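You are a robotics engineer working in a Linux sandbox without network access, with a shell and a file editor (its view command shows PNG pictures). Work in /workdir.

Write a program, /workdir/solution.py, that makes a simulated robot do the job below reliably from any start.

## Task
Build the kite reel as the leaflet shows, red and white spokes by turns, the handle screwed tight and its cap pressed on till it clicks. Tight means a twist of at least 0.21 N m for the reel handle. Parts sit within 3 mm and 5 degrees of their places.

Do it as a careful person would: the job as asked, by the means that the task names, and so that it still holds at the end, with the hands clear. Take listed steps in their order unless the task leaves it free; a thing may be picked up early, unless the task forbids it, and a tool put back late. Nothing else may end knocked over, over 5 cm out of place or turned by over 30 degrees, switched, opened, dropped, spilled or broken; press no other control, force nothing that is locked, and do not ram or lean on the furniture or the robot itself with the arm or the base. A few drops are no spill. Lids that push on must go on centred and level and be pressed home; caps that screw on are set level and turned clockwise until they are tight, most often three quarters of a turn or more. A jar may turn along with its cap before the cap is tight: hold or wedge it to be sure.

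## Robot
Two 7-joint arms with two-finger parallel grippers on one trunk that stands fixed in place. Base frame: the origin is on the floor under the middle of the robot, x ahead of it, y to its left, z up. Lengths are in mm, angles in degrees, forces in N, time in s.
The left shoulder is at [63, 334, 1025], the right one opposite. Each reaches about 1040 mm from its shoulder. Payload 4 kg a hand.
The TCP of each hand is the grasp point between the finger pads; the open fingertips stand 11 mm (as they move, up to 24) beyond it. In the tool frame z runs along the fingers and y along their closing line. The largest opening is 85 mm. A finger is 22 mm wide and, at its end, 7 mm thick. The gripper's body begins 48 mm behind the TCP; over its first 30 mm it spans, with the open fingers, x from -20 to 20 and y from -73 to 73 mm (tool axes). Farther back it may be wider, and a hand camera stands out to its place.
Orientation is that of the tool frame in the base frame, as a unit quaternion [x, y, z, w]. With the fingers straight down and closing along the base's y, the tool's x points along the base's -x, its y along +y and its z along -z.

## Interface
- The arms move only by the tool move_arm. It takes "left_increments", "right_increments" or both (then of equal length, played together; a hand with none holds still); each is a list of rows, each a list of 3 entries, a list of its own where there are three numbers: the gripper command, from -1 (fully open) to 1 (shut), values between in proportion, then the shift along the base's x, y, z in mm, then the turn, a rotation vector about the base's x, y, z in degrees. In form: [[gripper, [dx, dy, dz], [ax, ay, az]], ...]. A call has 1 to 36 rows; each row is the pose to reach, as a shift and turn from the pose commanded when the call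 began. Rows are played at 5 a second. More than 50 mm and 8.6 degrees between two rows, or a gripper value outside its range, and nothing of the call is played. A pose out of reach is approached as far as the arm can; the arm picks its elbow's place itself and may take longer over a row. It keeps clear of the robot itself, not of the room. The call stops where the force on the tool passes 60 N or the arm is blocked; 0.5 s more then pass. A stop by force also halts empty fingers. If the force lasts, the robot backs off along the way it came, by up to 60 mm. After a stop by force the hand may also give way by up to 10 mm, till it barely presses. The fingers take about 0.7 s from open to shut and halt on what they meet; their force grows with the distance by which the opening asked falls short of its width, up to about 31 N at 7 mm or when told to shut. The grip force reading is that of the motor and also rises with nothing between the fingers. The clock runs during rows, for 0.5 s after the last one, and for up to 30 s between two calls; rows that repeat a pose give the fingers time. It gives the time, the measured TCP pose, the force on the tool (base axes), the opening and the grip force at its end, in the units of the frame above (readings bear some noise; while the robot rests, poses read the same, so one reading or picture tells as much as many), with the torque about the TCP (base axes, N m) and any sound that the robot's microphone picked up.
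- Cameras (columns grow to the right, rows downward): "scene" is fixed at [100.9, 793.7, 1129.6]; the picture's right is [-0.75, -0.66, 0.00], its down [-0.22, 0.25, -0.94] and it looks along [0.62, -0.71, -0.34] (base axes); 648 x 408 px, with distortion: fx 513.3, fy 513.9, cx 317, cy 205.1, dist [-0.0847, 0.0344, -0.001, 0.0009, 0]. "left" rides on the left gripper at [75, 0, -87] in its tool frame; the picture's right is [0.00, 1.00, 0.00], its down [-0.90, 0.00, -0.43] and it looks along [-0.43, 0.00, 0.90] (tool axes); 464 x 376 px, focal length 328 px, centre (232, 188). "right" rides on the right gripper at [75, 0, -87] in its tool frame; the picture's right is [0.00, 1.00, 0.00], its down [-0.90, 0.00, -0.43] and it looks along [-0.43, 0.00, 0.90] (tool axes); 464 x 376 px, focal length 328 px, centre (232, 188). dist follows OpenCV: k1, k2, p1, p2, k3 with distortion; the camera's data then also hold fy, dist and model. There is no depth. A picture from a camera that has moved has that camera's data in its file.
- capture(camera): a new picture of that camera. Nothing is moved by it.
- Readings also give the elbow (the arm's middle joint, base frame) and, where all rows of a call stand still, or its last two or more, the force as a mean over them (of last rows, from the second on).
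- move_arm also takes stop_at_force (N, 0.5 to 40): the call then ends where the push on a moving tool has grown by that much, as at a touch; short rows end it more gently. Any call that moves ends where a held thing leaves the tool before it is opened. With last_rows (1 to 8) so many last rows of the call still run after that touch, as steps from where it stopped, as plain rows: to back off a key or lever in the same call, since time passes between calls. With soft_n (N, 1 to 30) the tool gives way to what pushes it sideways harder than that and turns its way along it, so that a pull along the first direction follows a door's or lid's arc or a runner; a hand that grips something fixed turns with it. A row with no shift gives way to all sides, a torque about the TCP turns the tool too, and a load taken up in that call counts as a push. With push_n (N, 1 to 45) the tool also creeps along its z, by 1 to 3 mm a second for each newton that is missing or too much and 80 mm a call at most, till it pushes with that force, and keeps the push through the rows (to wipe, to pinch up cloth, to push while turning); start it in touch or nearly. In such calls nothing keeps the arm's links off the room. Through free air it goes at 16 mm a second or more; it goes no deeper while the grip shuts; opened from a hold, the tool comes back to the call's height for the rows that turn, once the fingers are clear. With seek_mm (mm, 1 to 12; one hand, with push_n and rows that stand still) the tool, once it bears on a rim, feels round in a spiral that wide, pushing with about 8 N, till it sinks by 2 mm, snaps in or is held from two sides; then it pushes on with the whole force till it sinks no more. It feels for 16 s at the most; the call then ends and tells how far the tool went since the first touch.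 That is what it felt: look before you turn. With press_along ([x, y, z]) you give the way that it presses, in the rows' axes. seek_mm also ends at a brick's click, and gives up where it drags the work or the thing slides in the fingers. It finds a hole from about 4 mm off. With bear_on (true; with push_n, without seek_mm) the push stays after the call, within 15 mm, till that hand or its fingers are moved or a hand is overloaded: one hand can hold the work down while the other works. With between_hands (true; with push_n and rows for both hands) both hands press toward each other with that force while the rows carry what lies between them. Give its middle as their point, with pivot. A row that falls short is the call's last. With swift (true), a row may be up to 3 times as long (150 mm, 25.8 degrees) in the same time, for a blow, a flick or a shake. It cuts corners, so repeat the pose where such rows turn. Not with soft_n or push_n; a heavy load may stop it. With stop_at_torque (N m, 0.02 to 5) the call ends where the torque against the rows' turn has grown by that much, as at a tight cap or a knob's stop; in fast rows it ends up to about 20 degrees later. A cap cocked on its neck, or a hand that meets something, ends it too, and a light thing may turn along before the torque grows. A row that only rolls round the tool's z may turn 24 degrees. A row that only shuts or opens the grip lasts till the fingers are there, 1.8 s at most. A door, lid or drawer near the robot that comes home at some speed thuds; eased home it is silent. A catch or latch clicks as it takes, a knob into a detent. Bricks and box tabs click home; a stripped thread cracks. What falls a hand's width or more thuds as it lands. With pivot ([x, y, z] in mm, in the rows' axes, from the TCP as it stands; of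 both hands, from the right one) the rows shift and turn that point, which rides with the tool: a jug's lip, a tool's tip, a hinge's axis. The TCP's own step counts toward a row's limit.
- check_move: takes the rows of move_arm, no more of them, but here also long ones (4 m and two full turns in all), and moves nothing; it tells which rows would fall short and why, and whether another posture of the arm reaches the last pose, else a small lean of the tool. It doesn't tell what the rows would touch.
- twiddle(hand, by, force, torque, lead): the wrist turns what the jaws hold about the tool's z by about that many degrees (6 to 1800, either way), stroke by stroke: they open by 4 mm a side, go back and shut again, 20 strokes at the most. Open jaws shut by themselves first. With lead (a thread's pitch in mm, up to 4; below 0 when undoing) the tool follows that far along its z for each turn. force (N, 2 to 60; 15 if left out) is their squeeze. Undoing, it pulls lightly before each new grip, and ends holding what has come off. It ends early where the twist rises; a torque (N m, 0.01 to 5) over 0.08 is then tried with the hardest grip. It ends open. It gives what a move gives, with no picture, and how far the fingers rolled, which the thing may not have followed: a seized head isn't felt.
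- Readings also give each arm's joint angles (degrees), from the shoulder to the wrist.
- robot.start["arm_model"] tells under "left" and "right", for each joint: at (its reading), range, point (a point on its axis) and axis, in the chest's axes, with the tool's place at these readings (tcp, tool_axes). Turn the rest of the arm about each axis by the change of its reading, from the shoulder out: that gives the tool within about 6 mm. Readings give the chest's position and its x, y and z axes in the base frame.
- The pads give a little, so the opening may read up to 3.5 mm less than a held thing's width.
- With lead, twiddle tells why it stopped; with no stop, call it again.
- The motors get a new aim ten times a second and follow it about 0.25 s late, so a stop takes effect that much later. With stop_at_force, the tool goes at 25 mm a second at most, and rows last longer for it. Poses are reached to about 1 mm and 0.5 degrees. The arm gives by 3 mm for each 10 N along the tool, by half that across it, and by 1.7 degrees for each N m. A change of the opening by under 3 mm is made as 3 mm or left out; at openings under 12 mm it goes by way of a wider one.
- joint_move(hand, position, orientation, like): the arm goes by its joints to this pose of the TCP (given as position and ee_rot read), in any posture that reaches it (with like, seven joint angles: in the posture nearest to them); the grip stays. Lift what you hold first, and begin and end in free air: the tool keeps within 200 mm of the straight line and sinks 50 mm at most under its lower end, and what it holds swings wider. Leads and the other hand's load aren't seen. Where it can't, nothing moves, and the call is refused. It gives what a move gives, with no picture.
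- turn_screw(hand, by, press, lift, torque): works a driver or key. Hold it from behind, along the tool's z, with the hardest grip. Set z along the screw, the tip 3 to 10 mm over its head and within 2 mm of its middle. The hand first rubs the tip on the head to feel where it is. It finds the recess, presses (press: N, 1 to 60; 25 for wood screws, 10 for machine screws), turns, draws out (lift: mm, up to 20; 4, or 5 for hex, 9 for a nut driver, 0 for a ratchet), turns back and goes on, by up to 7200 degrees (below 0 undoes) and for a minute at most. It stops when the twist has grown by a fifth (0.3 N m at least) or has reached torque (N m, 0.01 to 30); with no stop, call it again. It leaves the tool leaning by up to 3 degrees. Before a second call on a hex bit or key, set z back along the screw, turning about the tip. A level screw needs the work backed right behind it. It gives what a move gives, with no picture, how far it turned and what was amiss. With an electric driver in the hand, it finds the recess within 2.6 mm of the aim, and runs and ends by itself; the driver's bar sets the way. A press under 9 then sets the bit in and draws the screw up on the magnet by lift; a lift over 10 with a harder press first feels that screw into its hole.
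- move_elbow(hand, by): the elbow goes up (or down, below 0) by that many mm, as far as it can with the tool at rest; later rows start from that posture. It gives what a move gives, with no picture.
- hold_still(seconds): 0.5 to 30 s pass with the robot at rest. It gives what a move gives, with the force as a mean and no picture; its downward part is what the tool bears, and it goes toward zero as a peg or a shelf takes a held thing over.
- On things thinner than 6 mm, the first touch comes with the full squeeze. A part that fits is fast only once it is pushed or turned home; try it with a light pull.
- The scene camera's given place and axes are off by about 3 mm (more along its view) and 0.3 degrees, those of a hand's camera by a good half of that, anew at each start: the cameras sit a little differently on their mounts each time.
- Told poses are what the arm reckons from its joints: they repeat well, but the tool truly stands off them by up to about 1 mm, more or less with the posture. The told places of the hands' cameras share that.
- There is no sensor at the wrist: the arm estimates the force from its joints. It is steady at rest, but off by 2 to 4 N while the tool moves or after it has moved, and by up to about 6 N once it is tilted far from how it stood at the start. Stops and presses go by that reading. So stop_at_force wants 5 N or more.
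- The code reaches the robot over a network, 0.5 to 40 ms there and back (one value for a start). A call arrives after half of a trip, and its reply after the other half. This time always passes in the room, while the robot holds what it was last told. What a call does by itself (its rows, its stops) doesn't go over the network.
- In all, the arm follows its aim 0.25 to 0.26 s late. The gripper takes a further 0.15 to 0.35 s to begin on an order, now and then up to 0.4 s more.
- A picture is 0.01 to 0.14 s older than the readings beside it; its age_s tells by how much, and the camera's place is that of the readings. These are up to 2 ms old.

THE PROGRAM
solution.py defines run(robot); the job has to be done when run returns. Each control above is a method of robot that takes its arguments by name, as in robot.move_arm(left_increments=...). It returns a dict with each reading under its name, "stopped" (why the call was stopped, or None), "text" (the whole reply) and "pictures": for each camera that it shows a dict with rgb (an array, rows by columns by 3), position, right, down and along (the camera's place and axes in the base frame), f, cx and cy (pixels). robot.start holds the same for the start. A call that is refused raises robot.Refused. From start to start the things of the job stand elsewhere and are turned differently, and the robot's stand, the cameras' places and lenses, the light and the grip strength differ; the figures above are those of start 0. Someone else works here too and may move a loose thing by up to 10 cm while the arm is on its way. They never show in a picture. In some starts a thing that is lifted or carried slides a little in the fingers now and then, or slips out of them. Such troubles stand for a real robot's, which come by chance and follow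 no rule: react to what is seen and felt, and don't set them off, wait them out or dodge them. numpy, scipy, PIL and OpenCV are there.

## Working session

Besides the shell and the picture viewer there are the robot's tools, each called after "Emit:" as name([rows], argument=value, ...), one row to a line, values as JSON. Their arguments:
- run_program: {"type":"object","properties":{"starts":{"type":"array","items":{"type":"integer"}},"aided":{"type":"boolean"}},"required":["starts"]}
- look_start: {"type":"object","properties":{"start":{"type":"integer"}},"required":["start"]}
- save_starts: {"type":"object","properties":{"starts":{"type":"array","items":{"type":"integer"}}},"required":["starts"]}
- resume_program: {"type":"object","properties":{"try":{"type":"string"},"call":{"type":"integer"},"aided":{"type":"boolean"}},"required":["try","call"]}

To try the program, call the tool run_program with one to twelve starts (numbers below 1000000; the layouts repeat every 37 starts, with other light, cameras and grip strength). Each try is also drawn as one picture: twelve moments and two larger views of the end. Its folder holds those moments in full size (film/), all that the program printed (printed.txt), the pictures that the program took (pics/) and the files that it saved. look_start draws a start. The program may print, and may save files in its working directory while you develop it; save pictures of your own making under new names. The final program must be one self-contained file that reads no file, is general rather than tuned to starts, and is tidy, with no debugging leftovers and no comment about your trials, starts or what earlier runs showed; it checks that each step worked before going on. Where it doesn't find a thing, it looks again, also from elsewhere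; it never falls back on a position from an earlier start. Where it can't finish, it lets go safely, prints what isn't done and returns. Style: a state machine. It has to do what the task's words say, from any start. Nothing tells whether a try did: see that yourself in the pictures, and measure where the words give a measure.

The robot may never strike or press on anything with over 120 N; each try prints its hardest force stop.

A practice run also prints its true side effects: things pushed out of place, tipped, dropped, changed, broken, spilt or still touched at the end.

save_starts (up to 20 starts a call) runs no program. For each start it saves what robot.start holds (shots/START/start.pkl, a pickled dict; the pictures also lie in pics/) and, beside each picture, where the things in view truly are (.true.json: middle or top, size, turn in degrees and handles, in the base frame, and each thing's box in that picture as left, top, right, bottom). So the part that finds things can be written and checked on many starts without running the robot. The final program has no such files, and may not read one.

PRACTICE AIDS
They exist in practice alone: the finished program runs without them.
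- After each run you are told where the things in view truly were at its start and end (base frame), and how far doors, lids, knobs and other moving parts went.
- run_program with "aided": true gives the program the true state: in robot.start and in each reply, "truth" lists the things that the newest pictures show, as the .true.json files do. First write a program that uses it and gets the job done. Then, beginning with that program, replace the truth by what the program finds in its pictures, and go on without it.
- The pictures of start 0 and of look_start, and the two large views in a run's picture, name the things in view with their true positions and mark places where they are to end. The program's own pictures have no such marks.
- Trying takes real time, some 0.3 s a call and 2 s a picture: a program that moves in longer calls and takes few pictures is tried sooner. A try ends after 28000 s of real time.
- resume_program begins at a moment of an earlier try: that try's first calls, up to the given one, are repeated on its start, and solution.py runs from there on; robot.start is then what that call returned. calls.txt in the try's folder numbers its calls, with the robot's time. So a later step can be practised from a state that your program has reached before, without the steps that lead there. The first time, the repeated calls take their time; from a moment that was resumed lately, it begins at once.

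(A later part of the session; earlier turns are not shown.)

Emit:
run_program(starts=[236,241,242,246,247,248,249,250,251,252,253,254])

```text
start 236: the program ran to its end; ended at 729 s after 375 calls; force stops 0; side effects: none; picture: runs/044_start236/film.png
truly, at the start (base frame, mm): reel disc with axle middle [629.0, 117.0, 813.0], turned -90.0 degrees; reel hub middle [746.0, 567.0, 767.0], turned 58.0 degrees; drilled reel disc middle [694.0, -112.0, 757.0], turned 13.0 degrees; ball bearing middle [601.0, 377.0, 748.0], turned -41.0 degrees; brass collar middle [538.0, 345.0, 750.0], turned -59.0 degrees; red spoke middle [646.0, 492.0, 787.0], turned -90.0 degrees; white spoke middle [646.0, 444.0, 787.0], turned -90.0 degrees; red spoke middle [645.0, 300.0, 787.0], turned -90.0 degrees; white spoke middle [645.0, 396.0, 787.0], turned -90.0 degrees; red spoke middle [645.0, 348.0, 787.0], turned -90.0 degrees; white spoke middle [645.0, 252.0, 787.0], turned -90.0 degrees; reel handle middle [684.0, -263.0, 760.0], turned -100.0 degrees; handle cap middle [621.0, -311.0, 752.0], turned 66.0 degrees; reel parts board middle [679.0, 116.0, 745.0], turned -90.0 degrees
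truly, at the end (base frame, mm): reel disc with axle middle [623.0, 99.0, 813.0], turned 121.0 degrees; reel hub middle [623.0, 98.0, 791.0], turned -121.0 degrees; drilled reel disc middle [694.0, -112.0, 757.0], turned 13.0 degrees; ball bearing middle [601.0, 377.0, 748.0], turned -41.0 degrees; brass collar middle [538.0, 345.0, 750.0], turned -59.0 degrees; red spoke middle [592.0, 152.0, 791.0], turned -149.0 degrees; white spoke middle [646.0, 444.0, 787.0], turned -90.0 degrees; red spoke middle [593.0, 45.0, 791.0], turned 150.0 degrees; white spoke middle [645.0, 396.0, 787.0], turned -90.0 degrees; red spoke middle [683.0, 92.0, 793.0], turned -180.0 degrees; white spoke middle [920.0, 190.0, 744.0], turned -178.0 degrees; reel handle middle [669.0, -261.0, 760.0], turned 171.0 degrees; handle cap middle [621.0, -311.0, 752.0], turned 66.0 degrees
truly, parts that move: meter cupboard door turns from 0 (shut) to 105 (open) degrees: 0 at the start, 0 to 0 on the way, 0 at the end
hub slipped out of left hand; reel is not to be seen x2; white spoke slipped out of left hand; no way to take white spoke x5; white spoke 1, white spoke 2, white spoke 3, a; end #375 t=730 real=1837

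start 241: the program ran to its end; ended at 917 s after 553 calls; force stops 0; side effects: none; picture: runs/044_start241/film.png
truly, at the start (base frame, mm): reel disc with axle middle [644.0, 121.0, 813.0], turned -90.0 degrees; reel hub middle [507.0, 61.0, 767.0], turned -167.0 degrees; drilled reel disc middle [737.0, -111.0, 757.0], turned -166.0 degrees; ball bearing middle [574.0, 361.0, 748.0], turned -90.0 degrees; brass collar middle [594.0, 414.0, 750.0], turned -93.0 degrees; red spoke middle [659.0, 496.0, 787.0], turned -90.0 degrees; white spoke middle [659.0, 448.0, 787.0], turned -90.0 degrees; red spoke middle [659.0, 304.0, 787.0], turned -90.0 degrees; white spoke middle [659.0, 400.0, 787.0], turned -90.0 degrees; red spoke middle [659.0, 352.0, 787.0], turned -90.0 degrees; white spoke middle [659.0, 256.0, 787.0], turned -90.0 degrees; reel handle middle [724.0, -292.0, 760.0], turned -145.0 degrees; handle cap middle [608.0, -282.0, 752.0], turned -128.0 degrees
truly, at the end (base frame, mm): reel disc with axle middle [649.0, 129.0, 813.0], turned 120.0 degrees; reel hub middle [648.0, 129.0, 791.0], turned 61.0 degrees; drilled reel disc middle [649.0, 129.0, 837.0], turned 60.0 degrees; ball bearing middle [649.0, 129.0, 851.0], turned 73.0 degrees; brass collar middle [649.0, 129.0, 862.0], turned 70.0 degrees; red spoke middle [618.0, 183.0, 791.0], turned -179.0 degrees; white spoke middle [587.0, 129.0, 791.0], turned 75.0 degrees; red spoke middle [618.0, 76.0, 791.0], turned 150.0 degrees; white spoke middle [680.0, 183.0, 791.0], turned 150.0 degrees; red spoke middle [711.0, 129.0, 791.0], turned -179.0 degrees; white spoke middle [680.0, 76.0, 791.0], turned -180.0 degrees; reel handle middle [649.0, 129.0, 917.0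], turned 76.0 degrees; handle cap middle [649.0, 129.0, 966.0], turned -114.0 degrees
drilled disc slipped out of left hand; kite reel is built; end #553 t=917 real=2523

start 242: the program ran to its end; ended at 930 s after 512 calls; force stops 0; side effects: none; picture: runs/044_start242/film.png
truly, at the start (base frame, mm): reel disc with axle middle [638.0, 130.0, 813.0], turned -176.0 degrees; reel hub middle [514.0, 150.0, 776.0], turned 147.0 degrees; drilled reel disc middle [748.0, -121.0, 757.0], turned -58.0 degrees; ball bearing middle [558.0, 350.0, 748.0], turned -89.0 degrees; brass collar middle [557.0, 425.0, 750.0], turned -89.0 degrees; red spoke middle [641.0, 487.0, 787.0], turned -89.0 degrees; white spoke middle [642.0, 439.0, 787.0], turned -89.0 degrees; red spoke middle [644.0, 295.0, 787.0], turned -89.0 degrees; white spoke middle [642.0, 391.0, 787.0], turned -89.0 degrees; red spoke middle [643.0, 343.0, 787.0], turned -89.0 degrees; white spoke middle [645.0, 247.0, 787.0], turned -89.0 degrees; reel handle middle [676.0, -314.0, 760.0], turned 81.0 degrees; handle cap middle [584.0, -143.0, 752.0], turned -11.0 degrees; reel parts board middle [682.0, 112.0, 745.0], turned -89.0 degrees
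truly, at the end (base frame, mm): reel disc with axle middle [617.0, 35.0, 813.0], turned 47.0 degrees; reel hub middle [617.0, 35.0, 791.0], turned 16.0 degrees; drilled reel disc middle [748.0, -121.0, 757.0], turned -58.0 degrees; ball bearing middle [558.0, 350.0, 748.0], turned -89.0 degrees; brass collar middle [557.0, 425.0, 750.0], turned -89.0 degrees; red spoke middle [599.0, 94.0, 791.0], turned -73.0 degrees; white spoke middle [642.0, 439.0, 787.0], turned -89.0 degrees; red spoke middle [574.0, -11.0, 791.0], turned 151.0 degrees; white spoke middle [642.0, 391.0, 787.0], turned -89.0 degrees; red spoke middle [648.0, -24.0, 768.0], turned -43.0 degrees; white spoke middle [675.0, 170.0, 786.0], turned 150.0 degrees; reel handle middle [678.0, -311.0, 760.0], turned 61.0 degrees; handle cap middle [584.0, -143.0, 752.0], turned -11.0 degrees
truly, parts that move: meter cupboard door turns from 0 (shut) to 105 (open) degrees: 0 at the start, 0 to 0 on the way, 0 at the end
reel is not to be seen x2; white spoke slipped out of left hand; reel is not to be seen x2; white spoke slipped out of left hand; reel is not to be seen x5; white spoke stays 9.1 mm too high; white spoke could not be lined up; white spoke 1, white spoke 2, white spoke 3, a; end #512 t=930 real=2392

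start 246: the program ran to its end; ended at 1468 s after 729 calls; force stops 0; side effects: none; picture: runs/044_start246/film.png
truly, at the start (base frame, mm): reel disc with axle middle [636.0, 63.0, 813.0], turned -90.0 degrees; reel hub middle [564.0, 204.0, 776.0], turned 119.0 degrees; drilled reel disc middle [631.0, -142.0, 757.0], turned -73.0 degrees; ball bearing middle [532.0, 311.0, 748.0], turned 44.0 degrees; brass collar middle [609.0, 351.0, 750.0], turned -72.0 degrees; red spoke middle [652.0, 438.0, 787.0], turned -90.0 degrees; white spoke middle [652.0, 390.0, 787.0], turned -90.0 degrees; red spoke middle [652.0, 246.0, 787.0], turned -90.0 degrees; white spoke middle [652.0, 342.0, 787.0], turned -90.0 degrees; red spoke middle [652.0, 294.0, 787.0], turned -90.0 degrees; white spoke middle [652.0, 198.0, 787.0], turned -90.0 degrees; reel handle middle [736.0, -308.0, 760.0], turned -101.0 degrees; handle cap middle [538.0, -332.0, 752.0], turned -145.0 degrees; reel parts board middle [686.0, 63.0, 745.0], turned -90.0 degrees
truly, at the end (base frame, mm): reel disc with axle middle [591.0, -19.0, 813.0], turned 28.0 degrees; reel hub middle [592.0, -20.0, 791.0], turned -138.0 degrees; drilled reel disc middle [623.0, -187.0, 757.0], turned -63.0 degrees; ball bearing middle [532.0, 311.0, 748.0], turned 44.0 degrees; brass collar middle [609.0, 351.0, 750.0], turned -72.0 degrees; red spoke middle [603.0, -84.0, 768.0], turned 123.0 degrees; white spoke middle [593.0, 42.0, 791.0], turned -136.0 degrees; red spoke middle [556.0, 6.0, 775.0], turned -39.0 degrees; white spoke middle [644.0, -52.0, 791.0], turned 149.0 degrees; red spoke middle [517.0, -10.0, 768.0], turned 45.0 degrees; white spoke middle [537.0, -49.0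, 791.0], turned 36.0 degrees; reel handle middle [718.0, -306.0, 760.0], turned 173.0 degrees; handle cap middle [538.0, -332.0, 752.0], turned -145.0 degrees
truly, parts that move: meter cupboard door turns from 0 (shut) to 105 (open) degrees: 0 at the start, 0 to 0 on the way, 0 at the end
s not to be seen x7; white spoke stays 8.9 mm too high; reel has been moved; white spoke stays 8.3 mm too high; white spoke does not sit in its place; reel is not to be seen; white spoke stays 8.7 mm too high; reel is not to be seen x2; reel has been moved; left arm did not get to [603.  45. 841.] ; left arm did not get to [603.  45. 848.] ; reel is not to be seen; no way to take red spoke; fingers met something above red spoke; no way to take red spoke; fingers met something above red spoke; no way to take red spoke x3; red spoke 1, red spoke 2, red spoke 3, white s; end #729 t=1468 real=3792

start 247: the program ran to its end; ended at 802 s after 486 calls; force stops 0; side effects: none; picture: runs/044_start247/film.png
truly, at the start (base frame, mm): reel disc with axle middle [698.0, 175.0, 813.0], turned 93.0 degrees; reel hub middle [747.0, 558.0, 776.0], turned 180.0 degrees; drilled reel disc middle [594.0, -47.0, 757.0], turned 10.0 degrees; ball bearing middle [546.0, 453.0, 748.0], turned -98.0 degrees; brass collar middle [595.0, 448.0, 750.0], turned 58.0 degrees; red spoke middle [656.0, 536.0, 787.0], turned -90.0 degrees; white spoke middle [655.0, 488.0, 787.0], turned -90.0 degrees; red spoke middle [655.0, 344.0, 787.0], turned -90.0 degrees; white spoke middle [655.0, 440.0, 787.0], turned -90.0 degrees; red spoke middle [655.0, 392.0, 787.0], turned -90.0 degrees; white spoke middle [654.0, 296.0, 787.0], turned -90.0 degrees; reel handle middle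 [728.0, -230.0, 760.0], turned 76.0 degrees; handle cap middle [612.0, -243.0, 752.0], turned 127.0 degrees; reel parts board middle [688.0, 160.0, 745.0], turned -90.0 degrees
truly, at the end (base frame, mm): reel disc with axle middle [642.0, 171.0, 813.0], turned 81.0 degrees; reel hub middle [641.0, 171.0, 791.0], turned 146.0 degrees; drilled reel disc middle [642.0, 171.0, 837.0], turned -159.0 degrees; ball bearing middle [642.0, 171.0, 851.0], turned 85.0 degrees; brass collar middle [641.0, 171.0, 862.0], turned -116.0 degrees; red spoke middle [584.0, 149.0, 791.0], turned 21.0 degrees; white spoke middle [632.0, 110.0, 791.0], turned 111.0 degrees; red spoke middle [690.0, 132.0, 791.0], turned 140.0 degrees; white spoke middle [594.0, 211.0, 791.0], turned -39.0 degrees; red spoke middle [652.0, 233.0, 791.0], turned -99.0 degrees; white spoke middle [700.0, 193.0, 791.0], turned -66.0 degrees; reel handle middle [642.0, 171.0, 917.0], turned -179.0 degrees; handle cap middle [642.0, 171.0, 966.0], turned 163.0 degrees
truly, parts that move: meter cupboard door turns from 0 (shut) to 105 (open) degrees: 0 at the start, 0 to 0 on the way, 0 at the end
drilled disc was not where it had been seen; kite reel is built; end #486 t=802 real=2396

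start 248: the program ran to its end; ended at 829 s after 503 calls; force stops 0; side effects: none; picture: runs/044_start248/film.png
truly, at the start (base frame, mm): reel disc with axle middle [638.0, 70.0, 813.0], turned -90.0 degrees; reel hub middle [742.0, 379.0, 776.0], turned 25.0 degrees; drilled reel disc middle [591.0, -168.0, 757.0], turned -91.0 degrees; ball bearing middle [561.0, 298.0, 748.0], turned 101.0 degrees; brass collar middle [538.0, 357.0, 750.0], turned -56.0 degrees; red spoke middle [653.0, 445.0, 787.0], turned -90.0 degrees; white spoke middle [653.0, 397.0, 787.0], turned -90.0 degrees; red spoke middle [653.0, 253.0, 787.0], turned -90.0 degrees; white spoke middle [653.0, 349.0, 787.0], turned -90.0 degrees; red spoke middle [653.0, 301.0, 787.0], turned -90.0 degrees; white spoke middle [653.0, 205.0, 787.0], turned -90.0 degrees; reel handle middle [649.0, -304.0, 760.0], turned -123.0 degrees; handle cap middle [570.0, -357.0, 752.0], turned 168.0 degrees; reel parts board middle [688.0, 70.0, 745.0], turned -90.0 degrees
truly, at the end (base frame, mm): reel disc with axle middle [647.0, 66.0, 813.0], turned -39.0 degrees; reel hub middle [648.0, 66.0, 791.0], turned 47.0 degrees; drilled reel disc middle [648.0, 67.0, 837.0], turned -98.0 degrees; ball bearing middle [648.0, 66.0, 851.0], turned 61.0 degrees; brass collar middle [648.0, 66.0, 862.0], turned -94.0 degrees; red spoke middle [696.0, 28.0, 791.0], turned 51.0 degrees; white spoke middle [599.0, 106.0, 791.0], turned -129.0 degrees; red spoke middle [657.0, 127.0, 791.0], turned -9.0 degrees; white spoke middle [705.0, 89.0, 791.0], turned 110.0 degrees; red spoke middle [590.0, 44.0, 791.0], turned 110.0 degrees; white spoke middle [638.0, 5.0, 791.0], turned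 141.0 degrees; reel handle middle [647.0, 66.0, 917.0], turned -172.0 degrees; handle cap middle [648.0, 66.0, 968.0], turned 145.0 degrees
truly, parts that move: meter cupboard door turns from 0 (shut) to 105 (open) degrees: 0 at the start, 0 to 0 on the way, 0 at the end
kite reel is built; end #503 t=829 real=2437

start 249: the program ran to its end; ended at 918 s after 527 calls; force stops 0; side effects: reel spoke2 on the floor; picture: runs/044_start249/film.png
truly, at the start (base frame, mm): reel disc with axle middle [636.0, 114.0, 813.0], turned -89.0 degrees; reel hub middle [574.0, 238.0, 776.0], turned -144.0 degrees; drilled reel disc middle [634.0, -91.0, 757.0], turned -72.0 degrees; ball bearing middle [571.0, 349.0, 748.0], turned -159.0 degrees; brass collar middle [565.0, 405.0, 750.0], turned 173.0 degrees; red spoke middle [645.0, 489.0, 787.0], turned -89.0 degrees; white spoke middle [645.0, 441.0, 787.0], turned -89.0 degrees; red spoke middle [648.0, 297.0, 787.0], turned -89.0 degrees; white spoke middle [646.0, 393.0, 787.0], turned -89.0 degrees; red spoke middle [647.0, 345.0, 787.0], turned -89.0 degrees; white spoke middle [649.0, 249.0, 787.0], turned -89.0 degrees; reel handle middle [606.0, -309.0, 760.0], turned -145.0 degrees; handle cap middle [587.0, -249.0, 752.0], turned -92.0 degrees; reel parts board middle [686.0, 115.0, 745.0], turned -89.0 degrees
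truly, at the end (base frame, mm): reel disc with axle middle [627.0, 73.0, 813.0], turned 36.0 degrees; reel hub middle [627.0, 73.0, 791.0], turned -20.0 degrees; drilled reel disc middle [636.0, -97.0, 757.0], turned -73.0 degrees; ball bearing middle [571.0, 349.0, 748.0], turned -159.0 degrees; brass collar middle [565.0, 405.0, 750.0], turned 173.0 degrees; red spoke middle [684.0, 48.0, 791.0], turned 156.0 degrees; white spoke middle [570.0, 98.0, 791.0], turned -172.0 degrees; red spoke middle [242.0, -327.0, 9.0], turned 145.0 degrees; white spoke middle [677.0, 110.0, 791.0], turned 127.0 degrees; red spoke middle [577.0, 36.0, 791.0], turned 52.0 degrees; white spoke middle [634.0, 11.0, 791.0], turned 171.0 degrees; reel handle middle [602.0, -312.0, 760.0], turned -134.0 degrees; handle cap middle [587.0, -249.0, 752.0], turned -92.0 degrees
truly, parts that move: meter cupboard door turns from 0 (shut) to 105 (open) degrees: 0 at the start, 0 to 0 on the way, 0 at the end
reel has been moved x7; left arm did not get to [569.  55. 824.] ; left arm did not get to [569.  55. 848.] ; red spoke was not found x3; red spoke 3, white spoke 1, white spoke 2, whi; end #527 t=918 real=2371

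start 250: the program ran to its end; ended at 932 s after 561 calls; force stops 0; side effects: none; picture: runs/044_start250/film.png
truly, at the start (base frame, mm): reel disc with axle middle [673.0, 83.0, 813.0], turned 180.0 degrees; reel hub middle [541.0, 148.0, 776.0], turned -61.0 degrees; drilled reel disc middle [680.0, -136.0, 757.0], turned -63.0 degrees; ball bearing middle [599.0, 295.0, 748.0], turned -19.0 degrees; brass collar middle [580.0, 374.0, 750.0], turned -90.0 degrees; red spoke middle [665.0, 433.0, 787.0], turned -90.0 degrees; white spoke middle [665.0, 385.0, 787.0], turned -90.0 degrees; red spoke middle [664.0, 241.0, 787.0], turned -90.0 degrees; white spoke middle [665.0, 337.0, 787.0], turned -90.0 degrees; red spoke middle [665.0, 289.0, 787.0], turned -90.0 degrees; white spoke middle [664.0, 193.0, 787.0], turned -90.0 degrees; reel handle middle [715.0, -364.0, 760.0], turned 118.0 degrees; handle cap middle [559.0, -316.0, 752.0], turned 41.0 degrees; reel parts board middle [699.0, 58.0, 745.0], turned -90.0 degrees
truly, at the end (base frame, mm): reel disc with axle middle [605.0, 46.0, 813.0], turned 70.0 degrees; drilled reel disc middle [604.0, 46.0, 837.0], turned -170.0 degrees; ball bearing middle [604.0, 46.0, 851.0], turned 170.0 degrees; red spoke middle [564.0, 94.0, 791.0], turned -50.0 degrees; white spoke middle [645.0, -1.0, 791.0], turned 86.0 degrees; red spoke middle [584.0, -12.0, 791.0], turned 161.0 degrees; white spoke middle [544.0, 35.0, 791.0], turned -80.0 degrees; red spoke middle [666.0, 57.0, 791.0], turned -79.0 degrees; white spoke middle [625.0, 105.0, 791.0], turned -49.0 degrees; reel handle middle [605.0, 46.0, 917.0], turned 165.0 degrees; handle cap middle [605.0, 46.0, 966.0],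 turned 113.0 degrees
kite reel is built; end #561 t=932 real=2667

start 251: the program ran to its end; ended at 904 s after 545 calls; force stops 0; side effects: none; picture: runs/044_start251/film.png
truly, at the start (base frame, mm): reel disc with axle middle [638.0, 120.0, 813.0], turned -90.0 degrees; reel hub middle [722.0, 341.0, 776.0], turned 114.0 degrees; drilled reel disc middle [633.0, -85.0, 757.0], turned -73.0 degrees; ball bearing middle [609.0, 385.0, 748.0], turned -29.0 degrees; brass collar middle [551.0, 379.0, 750.0], turned 1.0 degrees; red spoke middle [653.0, 495.0, 787.0], turned -90.0 degrees; white spoke middle [653.0, 447.0, 787.0], turned -90.0 degrees; red spoke middle [653.0, 303.0, 787.0], turned -90.0 degrees; white spoke middle [653.0, 399.0, 787.0], turned -90.0 degrees; red spoke middle [653.0, 351.0, 787.0], turned -90.0 degrees; white spoke middle [653.0, 255.0, 787.0], turned -90.0 degrees; reel handle middle [650.0, -350.0, 751.0], turned -62.0 degrees; handle cap middle [527.0, -275.0, 752.0], turned 77.0 degrees; reel parts board middle [688.0, 120.0, 745.0], turned -90.0 degrees
truly, at the end (base frame, mm): reel disc with axle middle [646.0, 132.0, 813.0], turned -5.0 degrees; reel hub middle [646.0, 131.0, 791.0], turned -176.0 degrees; drilled reel disc middle [646.0, 132.0, 837.0], turned -64.0 degrees; ball bearing middle [646.0, 132.0, 851.0], turned -64.0 degrees; brass collar middle [646.0, 132.0, 862.0], turned -34.0 degrees; red spoke middle [673.0, 76.0, 791.0], turned 114.0 degrees; white spoke middle [620.0, 188.0, 791.0], turned -141.0 degrees; red spoke middle [681.0, 183.0, 791.0], turned -36.0 degrees; white spoke middle [708.0, 127.0, 791.0], turned 174.0 degrees; red spoke middle [584.0, 137.0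, 791.0], turned -6.0 degrees; white spoke middle [611.0, 81.0, 791.0], turned 115.0 degrees; reel handle middle [646.0, 132.0, 917.0], turned -14.0 degrees; handle cap middle [646.0, 132.0, 966.0], turned 101.0 degrees
handle slipped out of left hand; kite reel is built; end #545 t=904 real=2613

start 252: the program ran to its end; ended at 874 s after 531 calls; force stops 0; side effects: none; picture: runs/044_start252/film.png
truly, at the start (base frame, mm): reel disc with axle middle [736.0, 129.0, 813.0], turned -3.0 degrees; reel hub middle [724.0, 433.0, 776.0], turned 21.0 degrees; drilled reel disc middle [712.0, -98.0, 757.0], turned -126.0 degrees; ball bearing middle [600.0, 340.0, 748.0], turned 178.0 degrees; brass collar middle [531.0, 410.0, 750.0], turned 179.0 degrees; red spoke middle [653.0, 495.0, 787.0], turned -90.0 degrees; white spoke middle [653.0, 447.0, 787.0], turned -90.0 degrees; red spoke middle [653.0, 303.0, 787.0], turned -90.0 degrees; white spoke middle [653.0, 399.0, 787.0], turned -90.0 degrees; red spoke middle [653.0, 351.0, 787.0], turned -90.0 degrees; white spoke middle [653.0, 255.0, 787.0], turned -90.0 degrees; reel handle middle [606.0, -294.0, 760.0], turned 50.0 degrees; handle cap middle [519.0, -247.0, 752.0], turned 18.0 degrees; reel parts board middle [688.0, 120.0, 745.0], turned -90.0 degrees
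truly, at the end (base frame, mm): reel disc with axle middle [635.0, 126.0, 813.0], turned -42.0 degrees; reel hub middle [635.0, 126.0, 791.0], turned -58.0 degrees; drilled reel disc middle [635.0, 126.0, 837.0], turned 78.0 degrees; ball bearing middle [635.0, 126.0, 851.0], turned -88.0 degrees; brass collar middle [635.0, 126.0, 862.0], turned -13.0 degrees; red spoke middle [576.0, 107.0, 791.0], turned 17.0 degrees; white spoke middle [622.0, 65.0, 791.0], turned 107.0 degrees; red spoke middle [681.0, 84.0, 791.0], turned -118.0 degrees; white spoke middle [590.0, 167.0, 791.0], turned -42.0 degrees; red spoke middle [649.0, 186.0, 791.0], turned -103.0 degrees; white spoke middle [694.0, 145.0, 791.0], turned -61.0 degrees; reel handle middle [635.0, 126.0, 917.0], turned -42.0 degrees; handle cap middle [635.0, 126.0, 966.0], turned 34.0 degrees
ball bearing was not where it had been seen; ball bearing slipped out of left hand; handle slipped out of right hand; kite reel is built; end #531 t=874 real=2410

start 253: the program ran to its end; ended at 837 s after 512 calls; force stops 0; side effects: none; picture: runs/044_start253/film.png
truly, at the start (base frame, mm): reel disc with axle middle [637.0, 121.0, 813.0], turned -92.0 degrees; reel hub middle [526.0, 320.0, 776.0], turned 15.0 degrees; drilled reel disc middle [571.0, -106.0, 757.0], turned -50.0 degrees; ball bearing middle [605.0, 363.0, 748.0], turned -34.0 degrees; brass collar middle [558.0, 430.0, 750.0], turned 132.0 degrees; red spoke middle [664.0, 496.0, 787.0], turned -92.0 degrees; white spoke middle [662.0, 448.0, 787.0], turned -92.0 degrees; red spoke middle [658.0, 304.0, 787.0], turned -92.0 degrees; white spoke middle [661.0, 400.0, 787.0], turned -92.0 degrees; red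 spoke middle [659.0, 352.0, 787.0], turned -92.0 degrees; white spoke middle [656.0, 256.0, 787.0], turned -92.0 degrees; reel handle middle [635.0, -274.0, 760.0], turned -168.0 degrees; handle cap middle [527.0, -288.0, 752.0], turned -134.0 degrees
truly, at the end (base frame, mm): reel disc with axle middle [644.0, 125.0, 813.0], turned -21.0 degrees; reel hub middle [644.0, 125.0, 791.0], turned 66.0 degrees; drilled reel disc middle [644.0, 125.0, 837.0], turned 159.0 degrees; ball bearing middle [644.0, 125.0, 851.0], turned 158.0 degrees; brass collar middle [644.0, 125.0, 862.0], turned -54.0 degrees; red spoke middle [702.0, 103.0, 791.0], turned 40.0 degrees; white spoke middle [693.0, 164.0, 791.0], turned 84.0 degrees; red spoke middle [634.0, 186.0, 791.0], turned 9.0 degrees; white spoke middle [654.0, 64.0, 791.0], turned 99.0 degrees; red spoke middle [596.0, 86.0, 791.0], turned 40.0 degrees; white spoke middle [587.0, 147.0, 791.0], turned 88.0 degrees; reel handle middle [644.0, 125.0, 917.0], turned 86.0 degrees; handle cap middle [644.0, 125.0, 966.0], turned -107.0 degrees
kite reel is built; end #512 t=836 real=2321

start 254: the program ran to its end; ended at 857 s after 525 calls; force stops 0; side effects: none; picture: runs/044_start254/film.png
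truly, at the start (base frame, mm): reel disc with axle middle [638.0, 120.0, 813.0], turned -90.0 degrees; reel hub middle [738.0, 293.0, 776.0], turned 44.0 degrees; drilled reel disc middle [633.0, -85.0, 757.0], turned -73.0 degrees; ball bearing middle [542.0, 357.0, 748.0], turned -4.0 degrees; brass collar middle [594.0, 405.0, 750.0], turned -54.0 degrees; red spoke middle [653.0, 495.0, 787.0], turned -90.0 degrees; white spoke middle [653.0, 447.0, 787.0], turned -90.0 degrees; red spoke middle [653.0, 303.0, 787.0], turned -90.0 degrees; white spoke middle [653.0, 399.0, 787.0], turned -90.0 degrees; red spoke middle [653.0, 351.0, 787.0], turned -90.0 degrees; white spoke middle [653.0, 255.0, 787.0], turned -90.0 degrees; reel handle middle [624.0, -231.0, 760.0], turned -157.0 degrees; handle cap middle [553.0, -306.0, 752.0], turned 175.0 degrees; reel parts board middle [688.0, 120.0, 745.0], turned -90.0 degrees
truly, at the end (base frame, mm): reel disc with axle middle [639.0, 117.0, 813.0], turned -108.0 degrees; reel hub middle [639.0, 117.0, 791.0], turned 15.0 degrees; drilled reel disc middle [639.0, 117.0, 837.0], turned 132.0 degrees; ball bearing middle [639.0, 117.0, 851.0], turned -170.0 degrees; brass collar middle [639.0, 117.0, 862.0], turned 137.0 degrees; red spoke middle [578.0, 104.0, 791.0], turned 9.0 degrees; white spoke middle [699.0, 130.0, 791.0], turned 87.0 degrees; red spoke middle [680.0, 71.0, 791.0], turned -123.0 degrees; white spoke middle [619.0, 58.0, 791.0], turned 72.0 degrees; red spoke middle [658.0, 176.0, 791.0], turned -108.0 degrees; white spoke middle [598.0, 163.0, 791.0], turned 12.0 degrees; reel handle middle [639.0, 117.0, 917.0], turned 51.0 degrees; handle cap middle [639.0, 117.0, 966.0], turned -174.0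 degrees
hub slipped out of left hand; kite reel is built; end #525 t=857 real=2373
```

```bash
cd /workdir; grep -v "joint_move\|travel" runs/044_start249/log.txt | cut -c1-170 | sed -n 1,90p
```

```text
== survey #0 t=0 real=0
   #20 colour_gains [1.01, 1.0, 1.0]
   #20 colour_gains [1.06, 1.0, 0.97]
   #30 calibrate right [ 1.4 -0.8  1.8] [-0.13, 0.03, -0.02] [634.3 -90.3 756.8]
   #43 calibrate left [ 0.1 -0.1  0.2] [-0.23, 0.07, 0.01] [634.8 115.  812.5]
== disc with axle #43 t=92 real=202
== hub #43 t=92 real=202
   #43 study hub [572.6 238.4 776.6]
   #51 pick left hub at [573.2 238.5 814.5] tilt 0 J7 -34 gap 29.5 hold [ 0.4  0.  70.4] [573.5 238.6 776.8]
   #54 measure_hold judge 0.54 -> 0.54 turn 0.0 hold [ 0.4  0.  70.4] [634.7 114.8 933.7]
   #54 follow_reel True 0.97 [634.7 115.  744.1] -29.0 [634.7 115.  812.6]
   #62 insert depth 9.2 F [ 0.2  1.7 -0.9]
   #65 follow_reel True 0.73 [634.7 115.2 744.1] -28.9 [634.7 115.2 812.6]
   #65 seat_miss hub 0.84 2.0
== red spoke 1 #65 t=126 real=291
   #68 follow_reel True 0.85 [634.7 115.3 744.2] -29.2 [634.7 115.3 812.7]
   #72 shut gap 9.7
   #75 follow_reel True 0.75 [636.  115.4 744.2] 34.4 [636.  115.4 812.7]
   #75 count_holes 34.4
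   #82 pick left red spoke at [647.  297.3 820.5] tilt 0 J7 5 gap 17.2 hold [-0.8  0.  77.2] [646.5 297.6 785.6]
   #85 measure_hold judge 0.50 -> 0.50 turn 0.0 hold [-0.8  0.  77.2] [687.3 150.7 813.8]
   #85 follow_reel True 0.67 [635.8 115.2 744.3] 34.6 [635.8 115.2 812.8]
   #89 insert depth -1.3 F [-1.4  0.9  1.8]
   #92 follow_reel True 0.73 [635.8 115.6 743.9] 34.4 [635.8 115.6 812.4]
   #92 seat_miss red spoke 0.74 -0.1
== red spoke 2 #92 t=164 real=398
   #95 follow_reel True 0.84 [636.4 115.5 744.3] 34.2 [636.4 115.5 812.8]
   #100 shut gap 9.9
   #103 follow_reel True 0.74 [635.5 115.4 744.1] -112.6 [635.5 115.4 812.6]
   #103 count_holes -112.6
   #112 pick left red spoke at [646.6 345.2 821.1] tilt 0 J7 -65 gap 17.2 hold [-0.7 -0.  78.3] [646.2 344.6 785.1]
   #116 measure_hold judge 0.48 -> 0.48 turn 0.0 hold [-0.7 -0.  78.3] [697.5 123.5 813.9]
   #116 follow_reel True 0.62 [635.1 115.2 744.4] -113.7 [635.1 115.2 812.9]
   #120 insert depth -1.7 F [ 1.   2.3 -0.6]
   #123 follow_reel True 0.75 [635.3 115.2 744. ] -113.5 [635.3 115.2 812.5]
   #123 seat_miss red spoke 0.75 -0.6
== red spoke 3 #123 t=209 real=527
   #126 follow_reel True 0.83 [635.3 115.2 744.3] -113.8 [635.3 115.2 812.8]
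   #130 shut gap 9.9
   #133 follow_reel True 0.82 [634.7 114.4 744.1] 175.2 [634.7 114.4 812.6]
   #133 count_holes 175.2
   #142 pick left red spoke at [643.3 490.1 820.3] tilt 0 J7 -50 gap 17.2 hold [-0.8  0.  77.3] [642.7 489.5 785.2]
   #146 measure_hold judge 0.31 -> 0.31 turn 0.0 hold [-0.8  0.  77.3] [670.  165.4 813. ]
   #146 follow_reel True 0.67 [634.4 114.4 744.1] 175.6 [634.4 114.4 812.6]
   #150 insert depth -1.6 F [-0.1 -0.2  4.8]
   #153 follow_reel True 0.75 [634.8 114.8 744.1] 175.5 [634.8 114.8 812.6]
   #153 seat_miss red spoke 0.72 -0.0
== white spoke 1 #153 t=254 real=654
   #156 follow_reel True 0.81 [634.8 114.7 744.5] 175.5 [634.8 114.7 813. ]
   #162 shut gap 9.9
   #165 follow_reel True 0.79 [633.2 115.5 744.1] -51.9 [633.2 115.5 812.6]
   #165 count_holes -51.9
   #171 follow white spoke 0.44 [648.  249.8 785.9]
   #172 pick left white spoke at [648.4 249.8 821.1] tilt 0 J7 -22 gap 17.2 hold [-0.4 -0.  77.5] [648.  249.7 785.9]
   #175 measure_hold judge 0.30 -> 0.30 turn 0.0 hold [-0.4  0.  77.5] [695. 124. 813.]
   #175 follow_reel True 0.62 [633.  115.  744.2] -51.8 [633.  115.  812.7]
   #183 insert depth -1.0 F [1.6 0.7 2.3]
   #186 follow_reel True 0.76 [633.2 115.1 744.2] -51.6 [633.2 115.1 812.7]
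   #186 seat_miss white spoke 0.80 1.2
== white spoke 2 #186 t=300 real=784
   #189 follow_reel True 0.84 [633.  115.2 744.5] -51.6 [633.  115.2 813. ]
   #193 shut gap 9.9
   #196 follow_reel True 0.76 [632.  115.1 744.2] -163.1 [632.  115.1 812.7]
   #196 count_holes -103.1
   #201 follow white spoke 0.39 [645.3 393.8 786.2]
   #204 follow white spoke 0.42 [645.  393.3 785.5]
   #205 pick left white spoke at [645.4 393.3 820.3] tilt 0 J7 -56 gap 17.2 hold [ 0.1  0.  77.1] [645.3 393.  785.5]
   #209 measure_hold judge 0.28 -> 0.28 turn 0.0 hold [ 0.1 -0.  77.1] [645.8 175.3 813.2]
   #209 follow_reel True 0.69 [632.5 114.9 744.4] -103.3 [632.5 114.9 812.9]
   #217 insert depth -1.8 F [1.7 0.3 1.4]
   #220 follow_reel True 0.71 [632.7 115.3 744. ] -103.5 [632.7 115.3 812.5]
   #220 seat_miss white spoke 0.71 0.7
== white spoke 3 #220 t=345 real=926
   #223 follow_reel True 0.84 [632.7 115.4 744.1] -103.5 [632.7 115.4 812.6]
   #227 shut gap 9.9
   #230 follow_reel True 0.74 [632.3 117.  744. ] 109.1 [632.3 117.  812.5]
   #230 count_holes -130.9
   #235 follow white spoke 0.45 [645.1 441.6 786.2]
   #238 follow white spoke 0.45 [644.4 441.7 785.7]
   #239 pick left white spoke at [645.1 442.3 820.5] tilt 0 J7 -3 gap 17.2 hold [-1.1  0.  77.1] [644.3 442.1 785.7]
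   #243 measure_hold judge 0.25 -> 0.25 turn 0.0 hold [-1.1  0.  77.1] [571.7 129.5 813.1]
   #243 follow_reel False 0.18 [632.3 117.  744. ] -130.9 [632.3 117.  812.5]
   #243 follow_reel True 0.72 [632.  110.4 744.1] -127.0 [632.  110.4 812.6]
white spoke 3: the reel has been moved
== white spoke 3 #243 t=381 real=1056
   #245 measure_hold judge 0.20 -> 0.20 turn 0.0 hold [-1.1  0.  77.1] [570.5 117.4 814.3]
   #245 follow_reel False 0.18 [632.  110.4 744.1] -127.0 [632.  110.4 812.6]
   #245 follow_reel True 0.72 [631.4 103.4 744.3] -122.6 [631.4 103.4 812.8]
white spoke 3: the reel has been moved
== white spoke 3 #245 t=383 real=1078
```

```bash
cd /workdir && tail -22 runs/044_start248/log.txt | cut -c1-200; echo; tail -12 runs/044_start253/log.txt | cut -c1-200
```

```text
   #439 follow_reel True 0.88 [648.8  66.3 743.5] -158.4 [648.8  66.3 812. ]
   #439 seat_miss handle 0.47 -0.1
   #439 handle_height -0.1 -1.0 free 0.08 []
== cap set on #444 t=728 real=2231
   #451 study cap [ 572.1 -356.7  752.5]
   #458 pick right cap at [ 572.  -356.3  769.5] tilt 0 J7 -6 gap 31.1 hold [ 0.   0.  25.2] [ 572.  -356.3  752.8]
   #464 measure_hold judge 0.33 -> 0.82 turn 0.2 hold [-0.9 -0.6 25.1] [551.2 -52.8 768.8]
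   #468 put_down [550.8 -53.5 769.6] [551.1 -52.8 744. ]
   #468 study cap [551.2 -52.6 752.5]
   #480 pick left cap at [550.6 -54.3 769.8] tilt 0 J7 39 gap 31.1 hold [-0.1 -0.  25.6] [550.6 -54.3 752.7]
   #484 measure_hold judge 0.60 -> 0.60 turn 0.0 hold [-0.1 -0.  25.6] [649.5  66.4 987.4]
   #484 follow_reel True 0.93 [649.1  66.1 743.4] -158.6 [649.1  66.1 811.9]
   #489 insert depth 1.2 F [-0.9  0.6  1.5]
   #492 follow_reel True 0.84 [649.1  66.1 743.7] -158.5 [649.1  66.1 812.2]
   #492 seat_miss cap 0.87 -0.1
== cap pressed home #492 t=809 real=2399
      #497 ['heard: snap']
   #497 stay {'push_n': 22.0} [649.2  65.5 999.9] F [-2.8  0.8 21.5]
   #501 follow_reel True 0.87 [648.9  65.7 743.5] -158.4 [648.9  65.7 812. ]
   #501 seat_miss cap 0.85 1.4
the kite reel is built
end #503 t=829 real=2437

   #491 measure_hold judge 0.64 -> 0.64 turn 0.0 hold [-0.5 -0.  25. ] [643.4 124.8 988.2]
   #491 follow_reel True 0.88 [644.2 125.4 744.3] -141.3 [644.2 125.4 812.8]
   #497 insert depth 1.1 F [ 0.8 -0.3 -1.4]
   #500 follow_reel True 0.84 [644.3 125.4 744. ] -141.4 [644.3 125.4 812.5]
   #500 seat_miss cap 0.87 -0.2
== cap pressed home #500 t=816 real=2275
      #506 ['heard: snap']
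   #506 stay {'push_n': 22.0} [644.2 125.3 999.2] F [-3.4  2.1 20.9]
   #510 follow_reel True 0.83 [644.5 125.1 743.8] -141.3 [644.5 125.1 812.3]
   #510 seat_miss cap 0.87 0.1
the kite reel is built
end #512 t=836 real=2321
```

```bash
cd /workdir && grep -v "joint_move\|travel\|seat_miss\|insert" runs/044_start236/log.txt | cut -c1-170 | sed -n 1,120p
```

```text
== survey #0 t=0 real=0
   #20 colour_gains [0.89, 1.0, 1.08]
   #20 colour_gains [1.0, 1.0, 1.0]
   #30 calibrate right [-1.1  1.  -2.3] [-0.14, 0.07, 0.02] [ 694.2 -111.7  756.7]
   #43 calibrate left [-0.7 -2.5 -4.6] [-0.19, 0.16, 0.04] [627.5 117.3 812.5]
== disc with axle #43 t=92 real=215
== hub #43 t=92 real=215
   #50 study hub [745.2 566.  767.6]
   #57 pick left hub at [743.4 564.4 805.1] tilt 12 J7 -18 gap 29.6 hold [-11.1   0.   68.9] [746.8 565.3 768. ]
      #61 stopped in row 4 (left hand): the held thing left the tool; the commanded pose is now the measured one
hub: the hub slipped out of the left hand
== hub #62 t=123 real=278
   #67 spot hub [676.6 176.3 791.7]
   #72 study hub [676.2 176.3 791.6]
   #79 pick left hub at [676.8 176.1 829.3] tilt 0 J7 -37 gap 31.2 hold [ 0.5  0.  70.3] [677.7 175.9 791.7]
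   #82 measure_hold judge 0.46 -> 0.46 turn 0.0 hold [ 0.5  0.  70.3] [627.9 117.1 932.5]
   #82 follow_reel True 0.95 [627.6 117.4 743.4] -30.5 [627.6 117.4 811.9]
   #89 follow_reel True 0.74 [626.8 117.2 744.1] -30.5 [626.8 117.2 812.6]
== red spoke 1 #89 t=166 real=384
   #92 follow_reel True 0.76 [627.2 117.1 744.3] -30.7 [627.2 117.1 812.8]
   #96 shut gap 9.5
   #99 follow_reel True 0.71 [626.8 116.6 744.1] 60.2 [626.8 116.6 812.6]
   #99 count_holes 60.2
   #106 pick left red spoke at [643.4 298.4 821.2] tilt 0 J7 7 gap 17.1 hold [ 0.2  0.  77.9] [643.5 298.5 785.5]
   #110 measure_hold judge 0.30 -> 0.30 turn 0.0 hold [ 0.2 -0.  77.9] [657.7 169.8 813.3]
   #110 follow_reel True 0.68 [626.8 116.6 744.3] 61.1 [626.8 116.6 812.8]
   #117 follow_reel True 0.78 [626.1 117.1 744.1] 60.8 [626.1 117.1 812.6]
== red spoke 2 #117 t=206 real=490
   #120 follow_reel True 0.82 [626.2 117.2 744.4] 60.9 [626.2 117.2 812.9]
   #124 shut gap 9.9
   #127 follow_reel True 0.65 [624.7 116.5 744. ] -107.8 [624.7 116.5 812.5]
   #127 count_holes -47.8
   #136 pick left red spoke at [643.8 348.3 820.9] tilt 0 J7 -57 gap 17.1 hold [-1.1  0.  77.7] [643.  347.9 785.4]
   #139 measure_hold judge 0.23 -> 0.23 turn 0.0 hold [-1.1  0.  77.7] [643.1 176.3 812.5]
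   #139 follow_reel True 0.66 [624.9 116.5 744. ] -47.5 [624.9 116.5 812.5]
   #150 follow_reel True 0.77 [624.9 116.7 744.1] -48.0 [624.9 116.7 812.6]
== red spoke 3 #150 t=254 real=614
   #153 follow_reel True 0.78 [625.  116.7 744.1] -48.0 [625.  116.7 812.6]
   #157 shut gap 9.9
   #160 follow_reel True 0.64 [624.2 117.2 744.1] 172.1 [624.2 117.2 812.6]
   #160 count_holes -127.9
   #169 pick left red spoke at [644.2 492.  819.9] tilt 0 J7 -22 gap 17.1 hold [-0.6  0.  76.9] [643.7 491.6 785.3]
   #174 measure_hold judge 0.14 -> 0.34 turn 0.8 hold [-1.2  1.2 79.3] [599.5 174.5 811.2]
   #174 follow_reel True 0.58 [624.6 116.5 743.8] -127.9 [624.6 116.5 812.3]
   #185 follow_reel True 0.76 [624.5 117.8 744.1] -127.9 [624.5 117.8 812.6]
== white spoke 1 #185 t=305 real=755
   #188 follow_reel True 0.78 [624.7 117.5 744.6] -128.1 [624.7 117.5 813.1]
   #192 shut gap 9.9
   #195 follow_reel True 0.62 [624.6 118.2 744.3] -49.2 [624.6 118.2 812.8]
   #195 count_holes -49.2
   #201 follow white spoke 0.38 [643.7 251.1 785.8]
   #202 pick left white spoke at [644.2 251.  820.7] tilt 0 J7 -10 gap 17.1 hold [-0.1  0.  77.1] [643.7 251.1 785.8]
   #205 measure_hold judge 0.20 -> 0.20 turn 0.0 hold [-0.1  0.  77.1] [685.4 130.3 813.2]
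   #205 follow_reel True 0.48 [625.  113.  744.7] -52.3 [625.  113.  813.2]
   #207 measure_hold judge 0.23 -> 0.23 turn 0.0 hold [-0.1  0.  77.1] [687.1 120.4 813.9]
   #207 follow_reel False 0.16 [625.  113.  744.7] -52.3 [625.  113.  813.2]
white spoke 1: the reel is not to be seen
   #218 follow_reel True 0.79 [627.5 107.7 743.7] -62.1 [627.5 107.7 812.2]
== white spoke 1 #218 t=359 real=922
   #226 measure_hold judge 0.17 -> 0.17 turn 0.0 hold [-0.1  0.  77.1] [689.1 106.1 813.5]
   #226 follow_reel False 0.12 [627.5 107.7 743.7] -62.1 [627.5 107.7 812.2]
white spoke 1: the reel is not to be seen
   #237 follow_reel True 0.79 [624.3  99.  743.6] -60.7 [624.3  99.  812.1]
== white spoke 1 #237 t=405 real=1091
      #243 stopped in row 9 (left hand): the held thing left the tool; the commanded pose is now the measured one
white spoke 1: the white spoke slipped out of the left hand
== white spoke 1 #244 t=424 real=1172
   #247 follow_reel True 0.73 [622.   99.2 744.4] -60.7 [622.   99.2 812.9]
   #251 shut gap 9.9
   #254 follow_reel True 0.65 [621.9  98.6 744.2] 0.3 [621.9  98.6 812.7]
   #254 count_holes 0.3
   #259 spot white spoke lost
   #280 spot white spoke lost
   #298 spot white spoke [603.8 379.9 775.8]
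   #303 spot white spoke lost
   #303 study white spoke lost
   #323 spot white spoke [917.1 190.8 743.9]
   #329 study white spoke [918.  189.3 743.9]
white spoke 1: no way to take the white spoke
== white spoke 1 #330 t=653 real=1700
   #335 spot white spoke [918.1 189.4 743.9]
   #340 study white spoke [918.1 189.2 743.9]
white spoke 1: no way to take the white spoke
== white spoke 1 #341 t=670 real=1728
   #346 spot white spoke [917.6 189.9 743.9]
   #351 study white spoke [918.  189.3 743.9]
white spoke 1: no way to take the white spoke
== white spoke 1 #352 t=688 real=1759
   #357 spot white spoke [917.9 189.3 743.9]
   #362 study white spoke [918.1 189.3 743.9]
white spoke 1: no way to take the white spoke
== white spoke 1 #363 t=705 real=1792
   #368 spot white spoke [917.7 189.4 743.9]
   #373 study white spoke [918.1 189.1 743.9]
white spoke 1: no way to take the white spoke
not done: white spoke 1, white spoke 2, white spoke 3, all spokes checked, drilled disc, ball bearing, brass collar, handle set on, handle run down, handle tight, cap set
end #375 t=730 real=1837
```

```bash
cd /workdir && for r in runs/03[3-9]_* runs/04[0-4]_*; do if [ -f $r/log.txt ] && ! grep -q INJECT $r/log.txt; then s=$(grep -c "slipped out" $r/log.txt); if [ $s -gt 0 ]; then echo "$r $(grep -c 'kite reel is built' $r/log.txt) $(grep 'slipped out' $r/log.txt | sed 's/: the.*//' | tr '\n' ',')"; fi; fi; done; ls -d runs/03[3-9]_* runs/04[0-4]_* | wc -l
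```

```text
runs/036_start207 1 hub,
runs/039_start222 1 handle set on,cap set on,
runs/039_start224 0 white spoke 2,
runs/039_start226 1 brass collar,handle set on,
runs/039_start229 1 cap set on,
runs/042_start214 1 white spoke 3,cap set on,
runs/042_start221 1 white spoke 1,
runs/042_start235 1 white spoke 2,white spoke 3,
runs/043_start236 0 red spoke 2,red spoke 2,
runs/043_start237 1 ball bearing,
runs/043_start241 0 red spoke 3,
runs/043_start242 0 drilled disc,
runs/043_start245 1 brass collar,brass collar,
runs/044_start236 0 hub,white spoke 1,
runs/044_start241 1 drilled disc,
runs/044_start242 0 white spoke 1,white spoke 1,
runs/044_start251 1 handle set on,
runs/044_start252 1 ball bearing,handle set on,
runs/044_start254 1 hub,
121
```

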